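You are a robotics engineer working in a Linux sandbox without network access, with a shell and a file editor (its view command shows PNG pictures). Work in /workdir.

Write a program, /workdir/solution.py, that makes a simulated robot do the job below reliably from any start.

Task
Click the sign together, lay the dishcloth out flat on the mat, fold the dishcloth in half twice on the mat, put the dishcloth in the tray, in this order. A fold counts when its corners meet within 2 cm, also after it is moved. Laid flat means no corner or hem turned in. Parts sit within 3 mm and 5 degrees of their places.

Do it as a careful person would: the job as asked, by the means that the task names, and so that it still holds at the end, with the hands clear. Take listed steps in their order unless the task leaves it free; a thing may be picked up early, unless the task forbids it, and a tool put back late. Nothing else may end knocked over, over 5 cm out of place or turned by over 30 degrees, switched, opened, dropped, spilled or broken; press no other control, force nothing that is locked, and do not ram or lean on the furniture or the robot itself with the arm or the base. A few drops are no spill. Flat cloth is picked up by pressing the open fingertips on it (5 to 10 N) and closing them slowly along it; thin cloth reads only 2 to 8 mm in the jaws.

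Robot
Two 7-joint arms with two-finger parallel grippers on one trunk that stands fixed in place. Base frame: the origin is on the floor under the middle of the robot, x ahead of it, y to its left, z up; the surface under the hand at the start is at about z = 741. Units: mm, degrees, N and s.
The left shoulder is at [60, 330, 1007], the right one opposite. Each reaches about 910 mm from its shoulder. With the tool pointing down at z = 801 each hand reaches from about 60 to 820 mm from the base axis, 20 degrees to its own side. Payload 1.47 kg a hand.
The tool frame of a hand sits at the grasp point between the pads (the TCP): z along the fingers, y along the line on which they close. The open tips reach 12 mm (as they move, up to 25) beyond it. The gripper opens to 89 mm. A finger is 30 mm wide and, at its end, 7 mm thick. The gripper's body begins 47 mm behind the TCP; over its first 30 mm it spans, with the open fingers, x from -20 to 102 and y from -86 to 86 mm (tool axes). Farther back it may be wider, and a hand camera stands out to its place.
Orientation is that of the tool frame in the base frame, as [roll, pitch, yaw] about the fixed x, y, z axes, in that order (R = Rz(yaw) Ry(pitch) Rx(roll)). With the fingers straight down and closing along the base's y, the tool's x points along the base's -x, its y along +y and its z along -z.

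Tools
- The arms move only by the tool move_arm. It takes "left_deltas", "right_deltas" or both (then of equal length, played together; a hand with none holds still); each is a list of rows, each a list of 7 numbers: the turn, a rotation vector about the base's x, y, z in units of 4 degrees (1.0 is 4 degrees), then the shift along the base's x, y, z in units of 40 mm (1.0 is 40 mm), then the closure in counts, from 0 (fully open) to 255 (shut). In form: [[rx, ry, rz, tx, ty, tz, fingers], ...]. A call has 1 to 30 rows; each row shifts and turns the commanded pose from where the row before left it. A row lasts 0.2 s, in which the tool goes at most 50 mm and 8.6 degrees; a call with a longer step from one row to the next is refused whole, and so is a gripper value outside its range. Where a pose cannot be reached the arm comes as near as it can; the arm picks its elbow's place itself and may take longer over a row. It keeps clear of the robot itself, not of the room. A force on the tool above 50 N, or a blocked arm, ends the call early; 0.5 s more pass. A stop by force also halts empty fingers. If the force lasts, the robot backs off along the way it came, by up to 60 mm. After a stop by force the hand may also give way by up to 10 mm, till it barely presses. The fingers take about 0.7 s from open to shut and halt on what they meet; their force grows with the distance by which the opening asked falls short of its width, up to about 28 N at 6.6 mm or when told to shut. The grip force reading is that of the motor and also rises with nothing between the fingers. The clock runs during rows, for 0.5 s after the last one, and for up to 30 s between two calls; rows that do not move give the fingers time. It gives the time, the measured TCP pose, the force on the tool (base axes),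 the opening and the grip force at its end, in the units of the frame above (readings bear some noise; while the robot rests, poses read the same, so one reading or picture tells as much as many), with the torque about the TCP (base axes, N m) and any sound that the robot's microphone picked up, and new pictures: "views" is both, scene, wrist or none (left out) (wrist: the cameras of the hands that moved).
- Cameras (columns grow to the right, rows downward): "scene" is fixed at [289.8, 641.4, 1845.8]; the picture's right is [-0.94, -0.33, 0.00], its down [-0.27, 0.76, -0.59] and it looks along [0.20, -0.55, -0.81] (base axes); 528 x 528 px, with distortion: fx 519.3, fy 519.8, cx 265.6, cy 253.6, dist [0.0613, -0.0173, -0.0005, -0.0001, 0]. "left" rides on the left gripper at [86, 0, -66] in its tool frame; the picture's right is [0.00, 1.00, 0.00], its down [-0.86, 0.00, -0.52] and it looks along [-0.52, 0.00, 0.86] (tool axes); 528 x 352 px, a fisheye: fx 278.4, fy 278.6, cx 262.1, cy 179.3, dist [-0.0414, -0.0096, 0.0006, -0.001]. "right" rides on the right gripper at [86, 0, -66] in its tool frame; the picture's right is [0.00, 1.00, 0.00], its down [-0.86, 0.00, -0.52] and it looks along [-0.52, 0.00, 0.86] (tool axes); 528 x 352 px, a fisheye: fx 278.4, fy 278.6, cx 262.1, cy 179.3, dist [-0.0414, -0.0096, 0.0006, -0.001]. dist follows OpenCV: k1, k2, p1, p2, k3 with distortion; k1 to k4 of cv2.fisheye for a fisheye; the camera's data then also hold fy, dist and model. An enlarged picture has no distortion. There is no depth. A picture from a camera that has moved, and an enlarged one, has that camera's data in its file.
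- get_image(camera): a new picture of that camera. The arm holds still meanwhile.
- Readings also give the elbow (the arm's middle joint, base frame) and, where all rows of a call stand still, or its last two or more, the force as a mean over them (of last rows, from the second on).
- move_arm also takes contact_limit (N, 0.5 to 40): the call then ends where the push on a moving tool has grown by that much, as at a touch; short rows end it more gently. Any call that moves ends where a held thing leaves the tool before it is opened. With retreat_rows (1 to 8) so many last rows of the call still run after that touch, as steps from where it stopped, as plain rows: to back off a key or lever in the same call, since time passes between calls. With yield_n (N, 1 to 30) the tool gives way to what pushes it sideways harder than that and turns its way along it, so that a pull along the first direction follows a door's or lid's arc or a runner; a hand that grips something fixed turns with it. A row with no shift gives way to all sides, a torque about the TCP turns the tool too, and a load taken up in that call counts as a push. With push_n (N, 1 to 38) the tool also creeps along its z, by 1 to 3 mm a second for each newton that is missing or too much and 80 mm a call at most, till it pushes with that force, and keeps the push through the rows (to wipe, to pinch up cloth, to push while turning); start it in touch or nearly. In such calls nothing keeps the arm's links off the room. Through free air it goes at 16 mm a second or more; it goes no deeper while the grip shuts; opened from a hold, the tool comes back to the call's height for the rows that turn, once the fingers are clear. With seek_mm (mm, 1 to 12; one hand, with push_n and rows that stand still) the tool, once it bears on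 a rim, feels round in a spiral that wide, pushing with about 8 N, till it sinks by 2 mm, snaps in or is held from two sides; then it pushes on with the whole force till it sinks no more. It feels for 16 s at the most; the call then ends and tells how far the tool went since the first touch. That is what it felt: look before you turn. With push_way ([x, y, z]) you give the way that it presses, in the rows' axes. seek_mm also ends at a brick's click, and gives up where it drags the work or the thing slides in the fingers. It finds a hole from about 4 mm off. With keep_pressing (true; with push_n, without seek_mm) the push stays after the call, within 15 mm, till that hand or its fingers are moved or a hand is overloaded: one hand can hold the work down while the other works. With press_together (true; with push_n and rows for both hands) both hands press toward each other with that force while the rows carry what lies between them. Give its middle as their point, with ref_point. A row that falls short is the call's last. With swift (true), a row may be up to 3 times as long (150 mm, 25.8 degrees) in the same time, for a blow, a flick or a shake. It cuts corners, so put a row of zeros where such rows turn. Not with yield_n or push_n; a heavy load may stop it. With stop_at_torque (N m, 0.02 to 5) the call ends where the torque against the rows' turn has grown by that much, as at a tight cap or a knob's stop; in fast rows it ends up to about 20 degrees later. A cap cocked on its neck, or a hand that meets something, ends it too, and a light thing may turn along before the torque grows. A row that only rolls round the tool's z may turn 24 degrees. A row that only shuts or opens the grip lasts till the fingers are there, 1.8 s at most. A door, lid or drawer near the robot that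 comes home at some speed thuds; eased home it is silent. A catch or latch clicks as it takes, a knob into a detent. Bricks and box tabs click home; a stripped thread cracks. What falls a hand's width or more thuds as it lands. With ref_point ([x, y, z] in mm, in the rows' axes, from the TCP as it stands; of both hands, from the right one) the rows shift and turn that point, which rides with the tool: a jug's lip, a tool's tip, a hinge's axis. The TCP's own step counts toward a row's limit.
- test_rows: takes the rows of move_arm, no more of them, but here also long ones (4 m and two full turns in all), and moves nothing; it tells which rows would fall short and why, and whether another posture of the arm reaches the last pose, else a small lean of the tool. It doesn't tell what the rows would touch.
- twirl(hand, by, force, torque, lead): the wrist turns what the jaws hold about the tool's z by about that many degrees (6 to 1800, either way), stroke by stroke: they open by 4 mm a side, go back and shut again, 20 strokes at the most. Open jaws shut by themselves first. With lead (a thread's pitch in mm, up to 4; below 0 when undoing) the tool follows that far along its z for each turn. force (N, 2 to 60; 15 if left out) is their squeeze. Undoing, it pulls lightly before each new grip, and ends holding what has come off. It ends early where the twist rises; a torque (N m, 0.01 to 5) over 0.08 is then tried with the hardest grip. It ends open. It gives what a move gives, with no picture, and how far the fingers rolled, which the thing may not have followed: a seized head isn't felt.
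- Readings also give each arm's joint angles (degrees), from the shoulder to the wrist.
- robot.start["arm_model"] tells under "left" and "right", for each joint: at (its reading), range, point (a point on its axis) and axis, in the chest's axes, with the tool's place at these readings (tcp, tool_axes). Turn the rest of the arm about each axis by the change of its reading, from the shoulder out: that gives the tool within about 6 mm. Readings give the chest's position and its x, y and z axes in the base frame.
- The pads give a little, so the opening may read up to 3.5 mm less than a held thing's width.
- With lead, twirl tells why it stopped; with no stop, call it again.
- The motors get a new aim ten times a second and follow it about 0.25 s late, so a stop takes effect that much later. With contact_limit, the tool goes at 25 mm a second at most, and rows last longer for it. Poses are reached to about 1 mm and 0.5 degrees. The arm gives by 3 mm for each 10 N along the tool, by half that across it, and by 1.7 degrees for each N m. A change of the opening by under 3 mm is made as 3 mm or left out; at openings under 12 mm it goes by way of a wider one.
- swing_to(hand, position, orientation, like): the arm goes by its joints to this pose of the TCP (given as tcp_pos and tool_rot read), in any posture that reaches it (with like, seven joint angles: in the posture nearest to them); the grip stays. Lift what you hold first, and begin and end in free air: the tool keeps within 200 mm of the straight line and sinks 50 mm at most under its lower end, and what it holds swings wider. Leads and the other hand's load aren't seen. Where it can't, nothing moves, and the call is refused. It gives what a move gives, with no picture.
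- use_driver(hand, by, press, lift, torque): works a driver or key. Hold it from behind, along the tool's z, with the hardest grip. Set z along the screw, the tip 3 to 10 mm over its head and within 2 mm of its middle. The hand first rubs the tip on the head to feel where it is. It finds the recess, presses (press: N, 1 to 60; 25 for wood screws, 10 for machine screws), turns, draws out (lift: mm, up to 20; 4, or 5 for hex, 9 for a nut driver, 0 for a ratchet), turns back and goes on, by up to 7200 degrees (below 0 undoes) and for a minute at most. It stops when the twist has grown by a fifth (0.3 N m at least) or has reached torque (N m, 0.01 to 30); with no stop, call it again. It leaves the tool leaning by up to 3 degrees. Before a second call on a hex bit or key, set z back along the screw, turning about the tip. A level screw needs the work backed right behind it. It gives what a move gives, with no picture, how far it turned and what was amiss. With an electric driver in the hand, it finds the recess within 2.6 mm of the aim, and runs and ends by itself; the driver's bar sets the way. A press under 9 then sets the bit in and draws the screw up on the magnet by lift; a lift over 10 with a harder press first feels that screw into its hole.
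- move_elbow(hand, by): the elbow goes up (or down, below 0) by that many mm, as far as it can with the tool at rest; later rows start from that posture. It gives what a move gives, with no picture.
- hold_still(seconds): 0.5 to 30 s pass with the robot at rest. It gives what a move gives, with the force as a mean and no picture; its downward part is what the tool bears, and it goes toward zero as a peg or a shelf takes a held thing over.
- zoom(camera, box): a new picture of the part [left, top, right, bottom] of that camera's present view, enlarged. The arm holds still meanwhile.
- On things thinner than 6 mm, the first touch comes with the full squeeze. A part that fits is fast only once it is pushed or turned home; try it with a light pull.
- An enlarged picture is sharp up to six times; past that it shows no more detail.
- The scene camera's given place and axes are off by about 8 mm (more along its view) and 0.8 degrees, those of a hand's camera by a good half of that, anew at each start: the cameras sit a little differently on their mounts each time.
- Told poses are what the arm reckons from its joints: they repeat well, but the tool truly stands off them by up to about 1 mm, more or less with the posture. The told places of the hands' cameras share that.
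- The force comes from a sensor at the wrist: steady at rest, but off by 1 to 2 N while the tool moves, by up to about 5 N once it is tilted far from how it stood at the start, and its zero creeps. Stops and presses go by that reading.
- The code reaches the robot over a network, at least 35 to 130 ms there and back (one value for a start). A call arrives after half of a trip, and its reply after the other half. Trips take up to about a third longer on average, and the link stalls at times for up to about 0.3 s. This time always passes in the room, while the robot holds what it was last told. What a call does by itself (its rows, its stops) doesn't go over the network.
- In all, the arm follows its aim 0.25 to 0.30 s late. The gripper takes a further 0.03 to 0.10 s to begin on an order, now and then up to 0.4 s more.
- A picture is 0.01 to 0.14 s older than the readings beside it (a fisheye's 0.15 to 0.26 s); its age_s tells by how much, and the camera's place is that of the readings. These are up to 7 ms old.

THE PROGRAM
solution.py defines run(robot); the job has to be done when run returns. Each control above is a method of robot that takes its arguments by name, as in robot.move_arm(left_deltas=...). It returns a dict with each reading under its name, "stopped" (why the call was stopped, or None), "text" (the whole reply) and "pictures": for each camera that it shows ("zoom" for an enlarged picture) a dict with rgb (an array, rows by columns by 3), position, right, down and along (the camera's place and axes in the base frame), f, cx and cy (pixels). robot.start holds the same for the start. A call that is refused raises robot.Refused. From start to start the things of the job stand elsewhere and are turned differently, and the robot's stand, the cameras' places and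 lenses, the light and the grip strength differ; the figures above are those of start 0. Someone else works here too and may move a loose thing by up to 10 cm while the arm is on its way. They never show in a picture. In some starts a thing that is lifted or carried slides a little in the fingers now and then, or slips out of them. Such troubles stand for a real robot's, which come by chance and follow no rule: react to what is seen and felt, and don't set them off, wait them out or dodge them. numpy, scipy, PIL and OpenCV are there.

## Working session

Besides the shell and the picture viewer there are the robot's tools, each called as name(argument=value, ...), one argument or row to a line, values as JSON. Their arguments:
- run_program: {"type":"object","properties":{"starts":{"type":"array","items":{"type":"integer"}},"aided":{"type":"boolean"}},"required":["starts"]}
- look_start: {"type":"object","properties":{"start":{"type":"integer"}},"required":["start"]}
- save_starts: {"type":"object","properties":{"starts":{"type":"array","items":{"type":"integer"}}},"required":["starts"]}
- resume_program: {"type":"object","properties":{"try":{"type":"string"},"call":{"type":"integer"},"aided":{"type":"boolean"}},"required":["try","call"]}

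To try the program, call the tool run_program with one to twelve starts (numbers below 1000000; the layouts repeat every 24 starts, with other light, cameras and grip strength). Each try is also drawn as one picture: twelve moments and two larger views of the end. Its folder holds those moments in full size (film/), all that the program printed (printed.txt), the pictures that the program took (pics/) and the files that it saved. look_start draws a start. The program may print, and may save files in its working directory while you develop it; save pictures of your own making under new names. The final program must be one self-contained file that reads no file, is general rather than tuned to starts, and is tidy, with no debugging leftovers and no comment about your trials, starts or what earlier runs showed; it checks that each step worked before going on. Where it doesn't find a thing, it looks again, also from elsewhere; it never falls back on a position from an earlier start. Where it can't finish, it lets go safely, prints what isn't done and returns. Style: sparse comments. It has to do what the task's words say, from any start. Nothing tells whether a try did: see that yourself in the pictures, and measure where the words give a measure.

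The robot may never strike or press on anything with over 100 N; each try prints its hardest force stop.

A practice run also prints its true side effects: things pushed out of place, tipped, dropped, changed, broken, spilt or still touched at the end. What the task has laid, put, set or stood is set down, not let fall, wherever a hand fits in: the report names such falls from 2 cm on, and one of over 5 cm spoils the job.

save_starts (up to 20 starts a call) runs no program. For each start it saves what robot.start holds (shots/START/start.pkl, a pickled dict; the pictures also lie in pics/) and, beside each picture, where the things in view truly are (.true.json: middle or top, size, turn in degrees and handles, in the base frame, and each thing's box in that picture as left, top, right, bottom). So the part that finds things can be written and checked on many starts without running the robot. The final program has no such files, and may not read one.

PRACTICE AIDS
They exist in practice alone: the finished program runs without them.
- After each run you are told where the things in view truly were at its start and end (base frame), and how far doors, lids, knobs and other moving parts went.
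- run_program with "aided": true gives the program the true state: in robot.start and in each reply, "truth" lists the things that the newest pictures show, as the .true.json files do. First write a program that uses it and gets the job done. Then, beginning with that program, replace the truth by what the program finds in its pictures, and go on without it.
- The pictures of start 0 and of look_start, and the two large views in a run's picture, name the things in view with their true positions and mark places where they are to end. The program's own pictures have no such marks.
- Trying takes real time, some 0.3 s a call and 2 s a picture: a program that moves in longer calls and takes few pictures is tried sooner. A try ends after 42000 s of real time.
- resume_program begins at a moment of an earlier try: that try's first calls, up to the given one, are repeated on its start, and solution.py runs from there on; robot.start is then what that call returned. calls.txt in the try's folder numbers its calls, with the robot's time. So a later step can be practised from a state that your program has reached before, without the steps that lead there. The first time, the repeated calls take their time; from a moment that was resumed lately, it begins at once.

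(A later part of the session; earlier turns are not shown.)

```bash
cd /workdir && cat src/g_sign.py
```

```text
# ---------------------------------------------------------------- handling the parts

SEATS = ((Post, Foot, (32, 0, 14)), (Post, Foot, (-32, 0, 14)), (Frame, Foot, (0, 0, 74)),
         (Card, Frame, (0, 0, 17)), (Clip, Card, (0, 0, 50)))


def locate(rig, kind):
    """A loose part of this kind; if one is missing the table is searched again, and from under the cloth."""
    for shift in (0, 60, -60, None):
        loose = sorted((part for part in rig.all(kind) if not part.host), key=lambda part: part.fumbled)
        if any(part.touches_cloth for part in loose[:1]) and kind is not Card:
            uncover(rig)
        for part in loose:
            if not (part.confirmed or inspect(rig, part)):
                rig.parts.remove(part)
                rig.strayed = True
        if len(rig.all(kind)) == dict(KIT)[kind]:
            if loose[0].touches_cloth and kind is not Card and not rig.uncovered:
                return locate(rig, kind)
            return loose[0]
        if shift is None:
            raise Hopeless(f"the {kind.__name__.lower()} was not found")
        if shift == 60 or not (shift or rig.strayed):
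            uncover(rig)
        rig.doubted, views = [], list(look_over(rig, shift))
        take_stock(rig, views, [kind])
        if len(rig.all(kind)) < dict(KIT)[kind] and rig.strayed:
            hunt(rig, kind, views)


def look_again(hand, part):
    """Measures a part from the place where the hand waits to take it."""
    part.confirmed, part.fumbled = False, part.fumbled + 1
    if settle_on(hand.rig, part, [hand.eye.zoom(part.centre, 130)], 4) < max(0.3, 0.82 - 0.2 * part.fumbled):
        raise Failed(f"the {part.name} has been moved")


def take_hold(hand, part, width, hold):
    """Counts the part as held if the fingers have shut to its width; if not they open and draw back."""
    if not -4.5 < hand.width - width < 2.5 or hand.width < 0.3:
        hand.grip(opening_for(width))
        hand.move(hand.aim_p + (-hand.aim_R[:, 2] if part.holder else Z) * HOVER)
        part.missed += 1
        raise Failed(f"the {part.name} was not gripped")
    R = hand.R @ hold[1].T
    part.place(hand.p - R @ hold[0], R, holder=hand)
    hand.held, hand.squeezed = part, float(hand.width)


def pick(hand, part, grip):
    p, R = compose(part.pose, grip.take)
    hand.other.park()
    hand.grip(opening_for(grip.width))
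    hand.go(p + Z * HOVER, R)
    look_again(hand, part)
    p, R = compose(part.pose, grip.take)
    hand.move(p + Z * 35, R, rest=1)
    hand.play(hand.line(p, step=5), contact_limit=5)
    if hand.p[2] < p[2] + 3:
        hand.grip(0)
    take_hold(hand, part, grip.width, grip.hold)
    hand.move(hand.aim_p + Z * 18, step=4)
    hand.move(hand.aim_p + Z * (HOVER - 18), step=12)


def hand_over(card, give, take, goal, grip):
    """One hand pinches the flat card by its ends, with a corner of each fingertip, and holds it out for the other to take by its faces."""
    giver, taker, (p, R) = give.hand, take.hand, give.track[0]
    pinched = card.R.T @ (p - card.p), card.R.T @ R
    taker.park()
    taker.grip(opening_for(grip.width))
    giver.grip(89)
    giver.go(p + lead(R) * 60, R, give.posture)
    look_again(giver, card)
    (low, R), *track = carrying(card, pinched, goal)
    giver.home_in(low + Z * 5, R)
    giver.play([(None, None, None)] * 8, push_n=8, push_way=DOWN)
    giver.play([(None, None, w) for w in (85, 81, 77, 73, 0, 0, 0, 0)], push_n=8, push_way=DOWN)
    take_hold(giver, card, 84, pinched)
    try:
        together([giver], [[(p, R, None) for p, R in track]])
        p, R = take.track[0]
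        taker.go(p + lead(R) * 60, R, take.posture)
        still_held(giver)
        measure(giver.rig, card, [giver.eye.zoom(card.centre, 130)], (0.5, 1, 3), (8, 1, 1), axes=card.R)
        p, R = compose(card.pose, grip.hold)
        taker.move(p + lead(R) * 35, R)
        taker.move(p, step=6, rest=1)
        taker.grip(0)
        take_hold(taker, card, grip.width, grip.hold)
    except Failed:
        if giver.held:
            still_held(giver)
            giver.play(giver.line(at(giver.aim_p, low[2]), step=5), contact_limit=2.5)
            let_go(giver, (at(card.p, MAT), card.R))
        raise
    giver.held = None
    giver.grip(89)
    giver.move(giver.aim_p - giver.aim_R[:, 2] * 80, step=10)
    giver.park()
    taker.play(taker.line(taker.aim_p + Z * 90, step=12))


def still_held(hand):
    if hand.width < hand.squeezed - min(2, hand.squeezed / 2):
        part, hand.held = hand.held, None
        part.fallen = hand.rig.strayed = True
        part.place(at(part.p, TABLE), turn(Z, hand.outward(part.p) + 90))
        raise Failed(f"the {part.name} slipped out of the fingers")


def tool_for(hand, pose):
    """The pose of the tool that brings the held part to this pose."""
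    p, R = hand.held.local
    return pose[0] - pose[1] @ R.T @ p, pose[1] @ R.T


def let_go(hand, pose, host=None):
    hand.grip(opening_for(hand.squeezed))
    part, hand.held = hand.held, None
    part.place(*pose, host=host)
    top = max(piece[:, 2].max() for piece in part.pieces())
    hand.move(at(hand.aim_p, max(hand.aim_p[2] + HOVER, top + 40)), step=12)


def set_down(hand, pose):
    p, R = tool_for(hand, pose)
    hand.go(p + Z * HOVER, R)
    still_held(hand)
    part = hand.held
    if not hand.play(hand.line(p + Z * 14, step=5), contact_limit=5):
        hand.play(hand.line(p - Z * 3, step=3), contact_limit=2.5)
    part.confirmed, part.fumbled = abs(hand.p[2] - p[2]) < 4 and type(part) is Post, 0
    let_go(hand, pose)


def watch(hand, point):
    """Brings the other camera to look at the point along this hand's closing line; returns the cameras that see it."""
    watcher = hand.other
    watcher.grip(89)
    spots = watcher.eye.vantages(point, watcher.outward(point) + np.arange(-60, 61, 20), (50, 65, 78), (270, 340), 8)
    arm = hand.body(hand.q[None], hand.width)[0]
    arm = arm[arm[:, 3] > 10]

    def drawback(spot):
        camera = spot[0] + spot[1] @ watcher.eye.place
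        line = np.linspace(camera, point, 12)[:-1, None]
        gap = (norm(line - arm[:, :3]) - arm[:, 3]).min()
        return (spot[3] + 12 * (1 - abs(unit(point - camera) @ hand.R[:, 1])) + max(0, 30 - gap) / 4
                + max(0, 45 - watcher.room(spot[2][None], 89)[0]) / 4)

    for spot in sorted(spots, key=drawback)[:3]:
        try:
            watcher.go(*spot[:3])
            return [hand.eye, watcher.eye]
        except Failed:
            continue
    return [hand.eye]


def find_in_fingers(hand, views):
    """Measures the held part, which may have slid or turned between the pads."""
    part, (p, R), fits = hand.held, hand.held.pose, []
    for twist, slid in itertools.product((0, 10, -10, 22, -22, 34, -34), (0, 8, 16)):
        if fits and fits[0][0] > 0.93 or abs(twist) > 10 and max(fits, key=lambda way: way[0])[0] > 0.6:
            break
        spin = turn(hand.R[:, 1], twist)
        part.place(hand.p + spin @ (p - hand.p) - Z * slid, spin @ R, hand)
        fits.append((measure(hand.rig, part, views, (4, 0.5, 4), (0.3, 4, 0.3), axes=hand.R) + 0.08 * (not fits), part.pose))
    support, pose = max(fits, key=lambda way: way[0])
    part.place(*(pose if support > 0.45 else (p, R)), hand)
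    if support <= 0.45:
        raise Failed(f"the {part.name} is not seen in the fingers")


def sight_in(hand, eyes, foot, host):
    """Measures the held part and the sign with both cameras; along the sign the watching one alone compares the two."""
    rig, part = hand.rig, hand.held
    near = [eye.zoom(part.centre, 140) for eye in eyes]
    find_in_fingers(hand, near)
    whole = [eye.zoom((foot.centre + host.centre) / 2, 170 + host.p[2] - TABLE) for eye in eyes]
    if settle_on(rig, foot, whole, 6) < (0.35 if foot.confirmed else 0.5):
        raise Failed("the foot has been moved")
    if host is not foot:
        measure(rig, host, [eye.zoom(host.centre, 140) for eye in eyes], (0, 0.7, 0.7), (0.7, 0.3, 0.5), (3, 2, 1, 0.6), host.R)
    if type(part) in (Card, Clip):
        for thing, views in ((part, near), (foot, whole)):
            measure(rig, thing, views[-1:], (2, 0, 0), (0, 0, 0), (3, 2, 1, 0.6), foot.R)


def click_in(hand, foot, host, seat):
    """Fits the held part into its seat, which is given in the host's frame."""
    rig, part = hand.rig, hand.held
    p, R = tool_for(hand, compose(host.pose, seat))
    hand.other.park()
    hand.go(p + Z * HOVER, R)
    still_held(hand)
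    eyes = watch(hand, (part.centre + compose(host.pose, seat)[0]) / 2)
    sight_in(hand, eyes, foot, host)
    pose = compose(host.pose, seat)
    p, R = tool_for(hand, pose)
    hand.move(p + Z * HOVER, R)
    clicks = rig.clicks
    if hand.play(hand.line(p + Z * (part.travel + 5), step=2.5), contact_limit=4) and rig.clicks == clicks:
        raise Failed(f"the {part.name} has slid in the fingers")
    for along, across in ((0, 0), (0, 1), (0, -1), (1.3, 0), (-1.3, 0), (0, 2), (0, -2)):
        if rig.clicks > clicks:
            break
        hand.home_in(p + host.R @ (along, across, 0) + Z * (part.travel + 5), R)
        zero = hand.force
        hand.play(hand.line(hand.aim_p - Z * (part.travel + 6), step=2), contact_limit=3)
        dbg(part.name, along, across, 'left', hand.p - p, hand.force)  #dbg
        if hand.p[2] > p[2] + part.resists:
            bear_down(hand, zero, 6, p[2])
            dbg('  pushed', hand.p - p, hand.force)  #dbg
        if hand.p[2] < p[2] + part.resists:
            break
    else:
        raise Failed(f"the {part.name} does not go in")
    home = rig.clicks > clicks or bear_down(hand, zero, part.takes, p[2] - 5)
    let_go(hand, pose, host)
    if not home:
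        press_home(rig, part)


def bear_down(hand, zero, limit, lowest):
    """Pushes straight down till a click is heard or the limit is reached, then eases off; tells whether it got so far.

    Under load the arm gives outward and pitches, which would jam the part; each step takes that back.
    """
    p, R, aim_R, clicks = hand.p, hand.R, hand.aim_R, hand.rig.clicks
    way = -Z - 0.27 * heading(hand.outward(p))
    for _ in range(20):
        sideways = at(0.3 * (hand.force - zero) + (p - hand.p) * (0.3 if hand.held else 1), 0)
        step = (hand.aim_p + min(3.5, limit / 3) * way + sideways, R @ hand.R.T @ hand.aim_R, None)
        stopped = hand.play([step, (None, None, None)])
        dbg2('     ', (hand.p - p).round(1), (hand.force - zero).round(1), stopped or '', 'snap' if 'snap' in hand.rig.reading['text'] else '')  #dbg
        home = hand.rig.clicks > clicks or (hand.force - zero)[2] > limit
        if home or stopped or hand.p[2] < lowest:
            break
    hand.play(hand.line(hand.p, aim_R, rows=4))
    return home


def press_home(rig, part):
    """Presses on the part from above with the shut fingertips, or with their lower edge where the tool has to lean."""
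    top, lift, ways = part.p + part.R[:, 2] * part.crown, Z * (part.height - part.crown + 30), []
    tilts = np.repeat((0, 15, 30), 4)
    tools = np.array([tool(bearing(part.R[:, 0]) + spin, tilt) for spin, tilt in zip(itertools.cycle((0, 90, 180, 270)), tilts)])
    places = top - tools[:, :, 2] * tip(0) + tools[:, :, 0] * 14 * (tilts > 0)[:, None]
    for hand in rig.hands:
        q, strain = hand.chain.postures(places, tools)
        strain = np.maximum(strain, hand.chain.solve(places + lift, tools, q, relax=0)[1])
        cost = strain + tilts / 5 + 100 * (hand.room(q, 0, [other for other in rig.parts if other.host], alone=True) < 5)
        cost += 50 * (part.crown < part.height) * (np.abs(tools[:, :, 0] @ part.R[:, 0]) > 0.5) * (tilts > 0)
        ways.append((cost.min(), hand, places[cost.argmin()], tools[cost.argmin()]))
    _, hand, p, R = min(ways, key=lambda way: way[0])
    hand.other.park()
    hand.grip(0)
    hand.go(p + lift, R)
    hand.home_in(p + Z * 14, R)
    zero = hand.force
    hand.play(hand.line(hand.aim_p - Z * 17, step=3), contact_limit=3)
    dbg('press left', hand.p - p, hand.side, round(np.degrees(np.arccos(-R[2, 2]))))  #dbg
    home = bear_down(hand, zero, 38, p[2] - 6)
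    hand.move(p + lift)
    return home


def proudness(rig, part):
    """How far a fitted part stands above its seat; None if it is not seen there."""
    foot = rig.all(Foot)[0]
    seat, place = part.local, foot.local
    hands = sorted(rig.hands, key=lambda hand: norm(part.p - hand.chain.shoulder))
    for hand in hands:
        spots = hand.eye.vantages(part.centre, hand.outward(part.p) + np.arange(-40, 41, 20), (50, 65), (260,), alone=True)
        for spot in sorted(spots, key=lambda spot: spot[3] + 6 * abs(spot[1][:, 0] @ foot.R[:, 0]) - 4 * spot[1][2, 2])[:1]:
            hand.other.park()
            hand.grip(89)
            hand.go(*spot[:3])
            views = [hand.eye.zoom((part.centre + foot.centre) / 2, 150 + part.p[2] - TABLE)]
            rig.parts.remove(part)
            settle_on(rig, foot, views, 4)
            rig.parts.append(part)
            support = measure(rig, part, views, (1.5, 0.5, 5), (0.5, 1.5, 0.5), axes=part.R)
            proud, part.local, foot.local = part.local[0][2] - seat[0][2], seat, place
            dbg('check', part.name, round(support, 2), round(proud, 1))  #dbg
            if support > 0.5:
                return proud
    return None


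def back_off(rig):
    """Takes both hands up and away from whatever they are close to."""
    for hand in rig.hands:
        hand.aim_p, hand.aim_R = hand.p, hand.R
        if hand.held is None and hand.opening < 20:
            hand.grip(45)
        if hand.room(hand.q[None], hand.width, alone=True)[0] < 25:
            hand.play(hand.line(hand.p + Z * 60, step=12))


def free_spot(rig):
    spots = np.array([rig.mat[0] + (dx, dy, 0) for dx in (0, -70, 60) for dy in (-40, -130, 40)])
    return spots[np.minimum(rig.clearance(np.c_[spots, np.zeros(len(spots))][:, None], floor=False), 130).argmax()]


def make_sure(rig, part):
    """Looks at a fitted part and presses it home if it stands proud."""
    for _ in range(3):
        proud = proudness(rig, part)
        if proud is None:
            part.place(at(part.p, TABLE), part.R)
            part.fallen = rig.strayed = True
            raise Failed(f"the {part.name} is not in its place")
        if proud < 2:
            return
        press_home(rig, part)
    raise Hopeless(f"the {part.name} does not go home")


def fetch(rig, part, seat):
    """Gets the part into a hand and returns the pose in which that hand can seat it, or else takes a step toward that."""
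    seats, spot = [(seat[0], seat[1] @ turn(Z, spin)) for spin in part.spins], free_spot(rig)
    if way := part.missed < 2 and plan(rig, part, seats, spot):
        hand, grip, pose, final = way
        dbg('PLAN', part.name, hand.side, final)  #dbg
        pick(hand, part, grip)
        return pose if final else set_down(hand, pose)
    if way := part.missed < 2 and type(part) is Card and part.flat and plan_hand_over(rig, part, seats, spot):
        dbg('HANDOVER', way[0].hand.side, way[0].cost, way[1].cost, fmt(way[2][0]), fmt(way[2][1][:, 2] * 100), fmt(way[0].track[0][1].T * 100))  #dbg
        hand_over(part, *way[:-1])
        return way[-1]
    part.confirmed, part.missed = False, 0
    stance = way_out(rig, part, spot)
    dbg('DRAG', part.name, stance.hand.side, stance.cost, fmt(part.centre), fmt(stance.track[-1][0] - stance.track[0][0]), fmt(stance.track[0][1] * 100))  #dbg
    slide([stance], 10)
    part.place(part.p + stance.track[-1][0] - stance.track[0][0], part.R)
    return None


def dropped_in(rig, part, host, seat):
    """Looks on and around the sign for a part that has fallen there; if it has dropped into its seat it is pressed home."""
    kind, (p, R) = type(part), compose(host.pose, seat)
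    rig.parts.remove(part)
    found = examine(rig, kind, kind(p, R).centre, [kind(p + Z * up, R) for up in (0, part.travel / 2, part.travel)])
    if not found:
        rig.parts.append(part)
        return False
    p, R = compose(host.pose, seat)
    if found.R[2, 2] < 0.995 or (np.abs((found.p - p) @ host.R) > ((4, 4, 14) if kind is Post else (2.2, 2.5, 3))).any():
        return False
    found.place(p, R, host=host)
    return press_home(rig, found)


def mount(rig, kind, host, place):
    """Gets one part into its place on the host, picking up from wherever a failed attempt has left off."""
    foot, seat, troubles = rig.all(Foot)[0], (np.array(place, float), np.eye(3)), 0
    foot.confirmed = False
    for _ in range(18):
        hand = next((hand for hand in rig.hands if hand.held), None)
        try:
            for part in rig.all(kind):
                fallen, part.fallen = part.fallen, False
                if fallen and norm((part.p - compose(host.pose, seat)[0])[:2]) < 30 and dropped_in(rig, part, host, seat):
                    return
            for part in rig.all(kind):
                if part.host and norm(part.local[0] - place) < 10:
                    return make_sure(rig, part)
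            if hand:
                still_held(hand)
                if not inspect(rig, foot):
                    raise Failed("the foot was not found")
                if troubles % (4 if kind is Card else 2) == 0:
                    put_aside(hand)
                    continue
            else:
                part = locate(rig, kind)
                pose = fetch(rig, part, compose(host.pose, seat))
                if not pose:
                    continue
                hand, seat = part.holder, (seat[0], host.R.T @ pose[1])
            click_in(hand, foot, host, seat)
        except Failed as why:
            print(f"Trying again: {why}.")
            troubles += 1
            back_off(rig)
    raise Hopeless(f"the {kind.__name__.lower()} could not be fitted")


def put_aside(hand):
    """Sets the held part down on the mat in the way that suits the arm best."""
    part = hand.held
    rests = part.rests(free_spot(hand.rig)) or Part.rests(part, free_spot(hand.rig))
    rests += [(p, R @ turn(Z, spin)) for p, R in rests for spin in part.spins if type(part) is Post]
    hold = (-part.local[1].T @ part.local[0], part.local[1].T)
    hand.held = None
    cost = effort(hand, [Grip(hold, hold, hand.squeezed, True, 0)], rests, part)[0]
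    hand.held = part
    if not np.isfinite(cost.min()):
        raise Failed(f"the {part.name} cannot be set down")
    hand.other.park()
    set_down(hand, rests[cost.argmin()])


def build_sign(rig):
    for kind, host, place in SEATS:
        mount(rig, kind, next(part for part in rig.all(host) if host is Foot or part.host), place)
```

```bash
cd /workdir && sed -n 296,402p src/e_chart.py
```

```text
            return


def votes(rig, kind, view):
    """What each pixel says for or against a part of this kind along its ray.

    What known things hide does not count against it, and a ground that may have its shade counts less for it.
    """
    colours, mat = shades(view), Box(rig.mat[0], turn(Z, rig.mat[1]), (340, 470, 1))
    top = block(*np.transpose([rig.low, rig.high]), (TABLE,))
    ground = view.onto(np.indices(view.size).T, TABLE)
    doubtful = ((ground < top[0] - Z) | (ground > top[-1] + Z)).any(-1)
    doubtful |= stencil(view, [box.lattice() for name in ("leaflet", "carton") for box in rig.fixtures.get(name, [])], 2)
    match = matches(colours, kind.shade) | matches(colours, "grey") & (mat.distance(ground) > 3) & (kind is Frame)
    known = [piece for part in rig.parts for piece in part.pieces()] + [box.lattice() for box in rig.fixtures.get("block", [])]
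    alike = [piece for part in rig.parts if part.shade == kind.shade for piece in part.pieces()]
    return np.where(match, 1 - 0.6 * doubtful, -2.0 * ~stencil(view, known, 1)) * ~stencil(view, alike, 2) * ~own_hand(view, 5)


class Hull:
    """For each cell of space, how far the pictures agree on a part of this kind there."""

    def __init__(self, rig, kind, views, low, high, cell):
        self.foot, self.kind, self.low, self.cell = rig.all(Foot)[0], kind, at(np.maximum(low[:2], rig.low + 20), TABLE + 1), cell
        spans = [np.arange(a, b, cell) for a, b in zip(self.low, at(np.minimum(high[:2], rig.high - 20), TABLE + 200))]
        self.grid = np.stack(np.meshgrid(*spans, indexing="ij"), -1)
        total = sum(cv2.remap(np.float32(votes(rig, kind, view)), np.float32(view.project(self.grid)).reshape(len(self.grid), -1, 2),
                              None, cv2.INTER_LINEAR) for view in views)
        self.values, leaflet = np.clip(total / 3, -1, 1).reshape(self.grid.shape[:3]), rig.fixtures["leaflet"][0]
        live, self.gaps = self.values > -1, np.full(self.values.shape, 99.0)
        self.gaps[live] = rig.clearance(np.pad(self.grid[live], ((0, 0), (0, 1)))[:, None])
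        behind = (self.grid - leaflet.centre) @ leaflet.R
        self.values[(self.gaps < -2) | (behind[..., 0] > 0) & (np.abs(behind[..., 1]) < 220)] = -1

    def at(self, points):
        """The agreement at these points, and how far they are from anything that could bear the part."""
        cells = np.rint((points - self.low) / self.cell).astype(int)
        inside = np.clip(cells, 0, np.subtract(self.values.shape, 1))
        index = tuple(np.moveaxis(inside, -1, 0))
        return np.where((cells == inside).all(-1), self.values[index], -1), self.gaps[index]

    def tumbled(self):
        """Scores and poses of the part in any orientation, found by letting random ones climb."""
        rng, model = np.random.default_rng(0), self.kind(0 * Z, np.eye(3))
        points, seeds = model.marrow(), self.grid[self.values > 0.35]
        if not len(seeds):
            return []

        def score(centres, turns):
            values, gaps = self.at(np.einsum("nij,kj->nki", turns.as_matrix(), points) + centres[:, None])
            return values.mean(1) - np.clip(gaps.min(1) - 6, 0, 40) / 40 - norm((centres - self.foot.p)[:, :2]) / 2000

        turns = Rotation.from_quat(rng.normal(size=(20000, 4)))
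        centres = rng.choice(seeds, len(turns)) - turns.apply(rng.choice(points, len(turns)))
        scores = score(centres, turns)
        for spread in np.repeat((8, 5, 3, 2, 1), 12):
            best = scores.argsort()[-int(80 * spread):]
            centres, turns, scores = centres[best], turns[best], scores[best]
            moved = centres + rng.normal(0, spread / 2, centres.shape)
            turned = Rotation.from_rotvec(rng.normal(0, spread / 50, centres.shape)) * turns
            now = score(moved, turned)
            better = now > scores
            centres[better], scores[better] = moved[better], now[better]
            turns = Rotation.from_quat(np.where(better[:, None], turned.as_quat(), turns.as_quat()))
        return [(value, (centre - R @ model.centre, R)) for value, centre, R in zip(scores, centres, turns.as_matrix())]

    def perched(self):
        """Scores and poses of a post that stands on the foot; only its top shows."""
        places = block(range(-50, 51, 2), range(-24, 25, 2), (14,)) @ self.foot.R.T + self.foot.p
        scores = self.at(places[:, None] + barrel([(6, 60), (3, 60), (2, 68)]))[0].mean(1)
        return [(scores.max(), (places[scores.argmax()], np.eye(3)))]

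    def likeliest(self, count):
        """The best few poses that differ from each other, as parts."""
        found = []
        for score, pose in sorted(self.tumbled() + (self.perched() if self.kind is Post else []), key=lambda way: -way[0]):
            part = self.kind(*pose)
            if score > 0.1 and all(norm(part.centre - other.centre) > 8 or abs(part.R[:, 2] @ other.R[:, 2]) < 0.9 for other in found):
                found.append(part)
                dbg2('  hull', part.name, round(float(score), 2), fmt(part.centre), fmt(part.R.T * 100))  #dbg
                if len(found) == count:
                    break
        return found


def circle(rig, point):
    """Wide and enlarged pictures of a place from up to four different sides."""
    wides, zooms, rays = [], [], []
    for hand in sorted(rig.hands, key=lambda hand: -norm(point - hand.chain.shoulder)):
        spots = hand.eye.vantages(point, hand.outward(point) + np.arange(-90, 91, 30), (10, 30, 50, 65), (250,), alone=True)
        spots = [(spot, unit(point - spot[0] - spot[1] @ hand.eye.place)) for spot in spots]
        for _ in range(min(len(spots), 4 - len(rays) if rays or norm(point - hand.chain.shoulder) < norm(point - hand.other.chain.shoulder) else 2)):
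            spot, ray = min(spots, key=lambda way: way[0][3] / 40 - min((norm(way[1] - ray) for ray in rays), default=0) + 0.5 * way[1][2])
            rays.append(ray)
            with contextlib.suppress(Failed):
                hand.other.park()
                hand.grip(89)
                hand.go(*spot[:3])
                wides.append(hand.eye.wide())
                zooms.append(hand.eye.zoom(point, 170))
    return wides, zooms


def examine(rig, kind, centre, expected=()):
    """Looks from several sides for a part that rests at this place in whatever way; adds and returns it if it is there."""
    (wides, zooms), foot, fits = circle(rig, centre), rig.all(Foot)[0], []
    if KEEP_HUNT: pickle.dump(dict(kind=kind.__name__, centre=centre, expected=[q.pose for q in expected], views=[[({**v.picture, 'rgb': cv2.imencode('.png', v.picture['rgb'])[1]}, v.p, v.R, v.width, v.mount) for v in vs] for vs in (wides, zooms)]), open('hunt%d.pkl' % len(LOG), 'wb')); keep(rig, 'huntstate%d.pkl' % len(LOG))  #dbg
```

```bash
cd /workdir && cat src/f_plan.py src/j_main.py && cat tmp/ed.py dev/e70.py dev/e74.py
```

```text
# ---------------------------------------------------------------- choosing grips

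HOVER = 50.0


def compose(pose, local):
    return pose[0] + pose[1] @ local[0], pose[1] @ local[1]


def opening_for(width):
    return float(np.clip(width + 15, 28, 89))


def effort(hand, grips, poses, part=None):
    """How hard each grip is in each pose, infinite if impossible: as the part is taken, or as the given part is held."""
    cost, free = np.full((len(grips), len(poses)), np.inf), []
    for (i, grip), (j, pose) in itertools.product(enumerate(grips), enumerate(poses)):
        p, R = compose(pose, grip.hold if part else grip.take)
        if norm(p - 240 * R[:, 2] - hand.chain.shoulder) > 760 or R[2, 2] > -0.1:
            continue
        balls = hand.shape(p + np.outer((0, 0.4, 1), Z * HOVER), np.tile(R, (3, 1, 1)), opening_for(grip.width))
        above = balls[0, :, 2] - balls[0, :, 3] - TABLE
        gap = hand.rig.clearance(balls, [part], floor=False).min()
        if gap > 2 and above.min() > -1 and above[balls[0, :, 3] > 8].min() > 5:
            free.append((i, j, p, R, max(0, 6 - gap) / 2))
    if free:
        i, j, p, R, tight = map(np.array, zip(*free))
        q, strain = hand.chain.postures(p, R)
        strain = np.maximum(strain, hand.chain.solve(p + Z * HOVER, R, q, relax=0)[1])
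        clear = hand.rig.clearance(hand.chain.links(q), [part]) > 10
        cost[i, j] = np.where((strain < 25) & clear, strain + tight, np.inf)
    return cost


def best_few(hand, grips, cost, count):
    order = np.argsort(cost)[:min(count, np.isfinite(cost).sum())]
    return hand, [grips[i] for i in order], np.array(cost)[order]


def cheapest(ways, poses, part):
    """For each pose, the (cost, hand, grip) that brings the part there best."""
    best = [(np.inf, None, None)] * len(poses)
    for hand, grips, cost in ways:
        total = effort(hand, grips, poses, part) + cost[:, None]
        for j in range(len(poses) if grips else 0):
            if total[:, j].min() < best[j][0]:
                best[j] = total[:, j].min(), hand, grips[total[:, j].argmin()]
    return best


def seating(hand, part, grips, seats, count):
    """The few of these grips that bring the part to one of its seats most easily."""
    return best_few(hand, grips, effort(hand, grips, seats, part).min(1) + [grip.drawback for grip in grips], count)


def plan(rig, part, seats, spot):
    """Hand, grip, pose and whether that is a seat or only a step toward one on the spot; None if no hand can take the part."""
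    grips, rests = part.grips(), part.rests(spot)
    costs = [effort(hand, grips, [part.pose])[:, 0] + [grip.drawback for grip in grips] for hand in rig.hands]

    def takes(suitable, count):
        return [best_few(hand, grips, np.where(suitable, cost, np.inf), count) for hand, cost in zip(rig.hands, costs)]

    plans = [(*way, pose, True) for way, pose in zip(cheapest(takes([grip.firm for grip in grips], 20), seats, part), seats)]
    if min(way[0] for way in plans) > 9 and rests:
        finals = [grip for grip in type(part)(*rests[0]).grips() if grip.firm and grip.drawback < 2]
        onward = [seating(hand, part, finals, seats, 4) for hand in rig.hands]
        rise = np.array([rests[0][1][2] @ grip.hold[1] for grip in grips])
        first = cheapest(takes((rise[:, 0] > -0.7) & (rise[:, 2] < -0.45), 8), rests, part)
        for (cost, hand, grip), then, pose in zip(first, cheapest(onward, rests, part), rests):
            plans.append((0.6 * (cost + then[0]) + 5, hand, grip, pose, False))
    if min(way[0] for way in plans) > 25 and rests:
        shifts = part.shifts(spot)
        plans += [(25 + cost, hand, grip, pose, False) for (cost, hand, grip), pose in zip(cheapest(takes(True, 8), shifts, part), shifts)]
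    best = min(plans, key=lambda way: way[0])
    return best[1:] if best[0] < 60 else None


def carrying(card, pinched, goal):
    """The track on which a tool, given in the card's frame, lifts the flat card and brings it to the goal."""
    (p, R), spin = card.pose, turn_between(card.R, goal[1])
    high, end = card.centre + Z * 60, Card(*goal).centre
    way = [(card.centre + Z * z, R) for z in (0, 3, 8, 16, 28, 44, 60)]
    way += [(high + (end - high) * t, Rotation.from_rotvec(spin * t, degrees=True).as_matrix() @ R)
            for t in ease(int(6 + max(norm(spin) / 3, norm(end - high) / 10)))]
    return [compose((centre - R[:, 2] * card.height / 2, R), pinched) for centre, R in way]


def plan_hand_over(rig, card, seats, spot):
    """Stances of the giving and the taking hand, the place where they meet, the new grip and its seat; None if there are none."""
    (p, R), top, goals, pinches, offers = card.pose, bearing(card.R[:, 2]), [], [], []
    for shift, spin in itertools.product((0 * Y, 90 * Y, -90 * Y), range(-180, 180, 30)):
        held_out = turn(heading(top + spin - 90), 20) @ turn(Z, spin) @ R
        goals.append((spot + shift + Z * 85 - held_out[:, 2] * card.height / 2, held_out))
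    for spin, tilt in ((0, 14), (0, 25), (180, -14), (180, -25), (0, -12), (180, 12)):
        axes = tool(top + spin, tilt)
        pinches.append((R.T @ (card.centre - p - axes[:, 2] * tip(84) + axes[:, 0] * 15 * np.sign(tilt)), R.T @ axes))
    finals = [grip for grip in Card(0 * Z, np.eye(3)).grips() if np.allclose(grip.take[1], grip.hold[1])]
    for hand in rig.hands:
        for (cost, _, grip), goal in zip(cheapest([seating(hand, card, finals, seats, 12)], goals, card), goals):
            offers += [(cost + norm(turn_between(R, goal[1])) / 40 + norm(goal[0] - p) / 150, hand, grip, goal)] if grip else []
    for _, taker, grip, goal in sorted(offers, key=lambda offer: offer[0])[:25]:
        takes = stances(taker, [[compose(goal, grip.hold)]], 28, 0, 1, [card])
        gives = stances(taker.other, [carrying(card, pinched, goal) for pinched in pinches], 89, np.array([0, 0, 0, 0, 3, 3]), 9, [card], 1)
        with contextlib.suppress(Failed):
            pair = best_pair([give._replace(bodies=give.bodies[-1:]) for give in gives], takes, 25)
            return *pair, goal, grip, seats[effort(taker, [grip], seats, card)[0].argmin()]
    return None


def pressing_poses(hand, part):
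    """Places, orientations and drawbacks with which the nearly shut fingertips can come to bear on the part; a post lies between them."""
    post, body, poses = type(part) is Post, part.pieces()[0], []
    length, spots = bearing(part.R[:, 2 if post else 0]), block((0, 22, -22), (0, 17, -17) if type(part) is Card else (0,), (0,))
    for spin, tilt, roll in itertools.product(range(0, 360, 180 if post else 30), (0, 25, -25, 45, -45, 60), (0, 20, -20, 35, -35, 50, -50)):
        R = tool(length + spin, tilt, roll)
        tips = block((-15, 15), (0,) if post else (-12, 12), (tip(10),)) @ R.T
        touch = np.average(tips, 0, np.exp(-tips[:, 2] / 2)) + post * turn(Z, length + spin) @ (0, 7 * sin(roll), 4 * abs(sin(roll)))
        poses += [(at(body.mean(0), body[:, 2].max()) + turn(Z, length) @ spot - touch, R, norm(spot) / 10 + abs(tilt) / 10 + abs(roll) / 6)
                  for spot in spots if R[2, 2] < -0.42]
    p, R, cost = map(np.array, zip(*poses))
    for back in (0, 20, 40, 60):
        balls = hand.shape(p + lead(R) * back, R, 10)
        free = (hand.rig.clearance(balls, [part], floor=False) > 1) & ((balls[..., 2] - balls[..., 3])[:, balls[0, :, 3] > 8].min(1) > TABLE + 5)
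        p, R, cost = p[free], R[free], cost[free]
        if not len(p):
            return p, R, cost
    few = cost.argsort()[np.unique(np.linspace(0, len(p) - 1, 250).astype(int))]
    few = few[hand.chain.postures(p[few], R[few])[1] < 15]
    return p[few], R[few], cost[few]


def way_out(rig, part, spot):
    """The stance in which the fingertips draw the part to where it lies freer."""
    shifts = np.array([heading(yaw) * length for yaw in range(0, 360, 10) for length in (45, 85, 125)])
    steps = np.linspace(0, shifts, 13).swapaxes(0, 1)
    gaps = rig.clearance(part.balls() + np.pad(steps, ((0, 0), (0, 0), (0, 1)))[:, :, None], [part], floor=False)
    ends = part.centre + shifts
    merit = np.minimum(gaps[:, -1], 70) - norm(ends - spot) / 4 - sum(np.maximum(0, 60 - norm(ends - place)) for place in rig.dragged_from)
    possible = (gaps.min(1) > np.minimum(gaps[:, 0], 6) - 1.5) & ((ends[:, :2] > rig.low + 60) & (ends[:, :2] < rig.high - 60)).all(1)
    starts = {hand: pressing_poses(hand, part) for hand in rig.hands}
    for i in sorted(np.flatnonzero(possible), key=lambda i: -merit[i])[:40]:
        choices = []
        for hand, (places, tools, cost) in starts.items():
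            fit = (np.abs(tools[:, 2, 1]) < 0.4) | (np.abs(tools[:, :, 1] @ unit(shifts[i])) < 0.2) | (type(part) is not Post)
            for step in steps[i, ::-3]:
                fit[fit] = rig.clearance(hand.shape(places[fit] + step, tools[fit], 10), [part], floor=False) > 1
            few = np.flatnonzero(fit)[:25]
            tracks = [[(p + step, R) for step in steps[i]] for p, R in zip(places[few], tools[few])]
            choices += stances(hand, tracks, 10, cost[few], 7, [part], 1) if tracks else []
        if choices:
            rig.dragged_from.append(part.centre)
            return easiest(choices)
    raise Failed(f"no hand can get at the {part.name}")


# ---------------------------------------------------------------- the job

def persist(rig, step, *arguments):
    """Runs a step, which begins by looking, until it has worked."""
    for attempt in range(3):
        try:
            return step(rig, attempt, *arguments)
        except Failed as why:
            print(f"Trying again: {why}.")
            back_off(rig)
    raise Hopeless("it failed three times")


def first_fold(rig, attempt):
    cloth = lay_out(rig, rig.mat[0] + Y * (0 if attempt else 350))
    rig.left_to_do.pop("laying the cloth out", None)
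    with contextlib.suppress(Failed):
        see_tray(rig)
    place, yaw = strip_place(rig)
    dbg('place', fmt(place - rig.mat[0]), round(yaw)); ORDER[:] = [ORDER[i] for i in (1, 2, 3, 0)]  #dbg
    fold_lengthwise(rig, cloth, place, yaw)
    return place


def second_fold(rig, attempt, place):
    strip = see_cloth(rig, place, HALF)
    report(rig, strip, 'strip')  #dbg
    if not strip.is_neat(0.88 - 0.03 * attempt):
        raise Failed("the first fold is not neat")
    return fold_across(rig, strip)


def into_tray(rig, attempt, place):
    see_tray(rig)
    quarter = see_cloth(rig, place, QUARTER)
    report(rig, quarter, 'quarter'); rig.right.eye.zoom(quarter.p, 260)  #dbg
    if not quarter.is_neat(0.88 - 0.03 * attempt):
        raise Failed("the second fold is not neat")
    rig.left_to_do.pop("folding the cloth", None)
    put_away(rig, quarter, CFG['bite'] + 3 * attempt)


def check_tray(rig, attempt):
    laid = Cloth(see_tray(rig), QUARTER)
    report(rig, laid, 'tray'); rig.right.eye.zoom(laid.p, 300)  #dbg
    if laid.match < 0.7:
        raise Hopeless("the cloth does not lie folded in the tray")


def withdraw(rig):
    """Sets down whatever is still held and takes the hands away."""
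    for hand in rig.hands:
        with contextlib.suppress(Failed):
            if hand.held:
                put_aside(hand)
    for hand in rig.hands * 2:
        with contextlib.suppress(Failed):
            back_off(rig)
            hand.park()


def do_sign(rig):
    build_sign(rig)
    rig.left_to_do.pop("clicking the sign together")


def do_cloth(rig):
    place = persist(rig, first_fold)
    place = persist(rig, second_fold, place)
    persist(rig, into_tray, place)
    persist(rig, check_tray)
    rig.left_to_do.pop("putting the cloth in the tray")


def run(robot):
    rig = Rig(robot)
    rig.left_to_do = dict.fromkeys(("clicking the sign together", "laying the cloth out", "folding the cloth", "putting the cloth in the tray"))
    try:
        survey(rig)
        do_sign(rig)
        keep(rig); sign_report(rig)  #dbg
        do_cloth(rig)
    except (Failed, Hopeless) as why:
        print(f"Stopped: {why}.")
    withdraw(rig)
    print(f"Not done: {'; '.join(rig.left_to_do)}." if rig.left_to_do else "Done.")
def sub(f,a,b,n=1):
    f='/workdir/src/'+f; s=open(f).read(); assert s.count(a)>=1,(f,a); open(f,'w').write(s.replace(a,b,n))

CAP=1500; _click=click_in; DROPPED=set(); QUIET=True
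NAMES={'post':'sign post','frame':'card frame','clip':'header clip','card':'offer card'}
def tt(rig,name):
    rig.call('get_image',camera='scene'); return [(fmt(t['centre']),t['yaw'],t['tilt']) for t in truth(rig,NAMES[name],False) or []]
def click_in(hand,foot,host,seat):
    part=hand.held; rig=hand.rig
    rng=np.random.default_rng(int(abs(foot.p[0]*1000+len(DROPPED))))
    if part.name not in DROPPED and (part.name!='post' or rng.random()<.4):
        DROPPED.add(part.name)
        p,R=tool_for(hand,compose(host.pose,seat)); hand.other.park(); mode=rng.choice(3,p=(.15,.4,.45))
        off=np.array([rng.uniform(-80,40),rng.choice((-1,1))*rng.uniform(40,140),50]) if mode==0 else np.array([*rng.normal(size=2)*(2 if mode==1 else 8),50])
        if mode==0: R=turn(Z,rng.uniform(-25,25))@turn(Y,-12)@R
        with contextlib.suppress(Failed): hand.go(p+Z*60,R); hand.move(p+off)
        hand.grip(45); hand.play([(None,None,None)]*4); hand.play(hand.line(hand.aim_p+Z*45)); hand.grip(0)
        m='#%d DROP %s mode %d %s foot %s'%(len(LOG),part.name,mode,tt(rig,part.name),fmt(foot.p[:2])); print(m); dbg2(m)
        still_held(hand)
    _click(hand,foot,host,seat)
_hunt=hunt
def hunt(rig,kind,views):
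    n=len(rig.parts); _hunt(rig,kind,views); print('#%d hunt'%len(LOG),kind.__name__,[fmt(q.centre) for q in rig.parts[n:]],tt(rig,kind.__name__.lower()))
_ex=examine
def examine(rig,kind,*a):
    q=_ex(rig,kind,*a); print('#%d ex'%len(LOG),q and (fmt(q.centre),round(np.degrees(np.arccos(q.R[2,2]))))); return q
_ho=hand_over
def hand_over(*a): print('#%d handover'%len(LOG)); _ho(*a)
_wo=way_out
def way_out(rig,part,spot): print('#%d drag'%len(LOG),part.name); return _wo(rig,part,spot)
def run(robot):
    global QUIET
    rig=Rig(robot); survey(rig)
    try: build_sign(rig); print('SIGN OK',len(LOG))
    except (Failed,Hopeless) as why: print('STOPPED',why,len(LOG))
    withdraw(rig)
```

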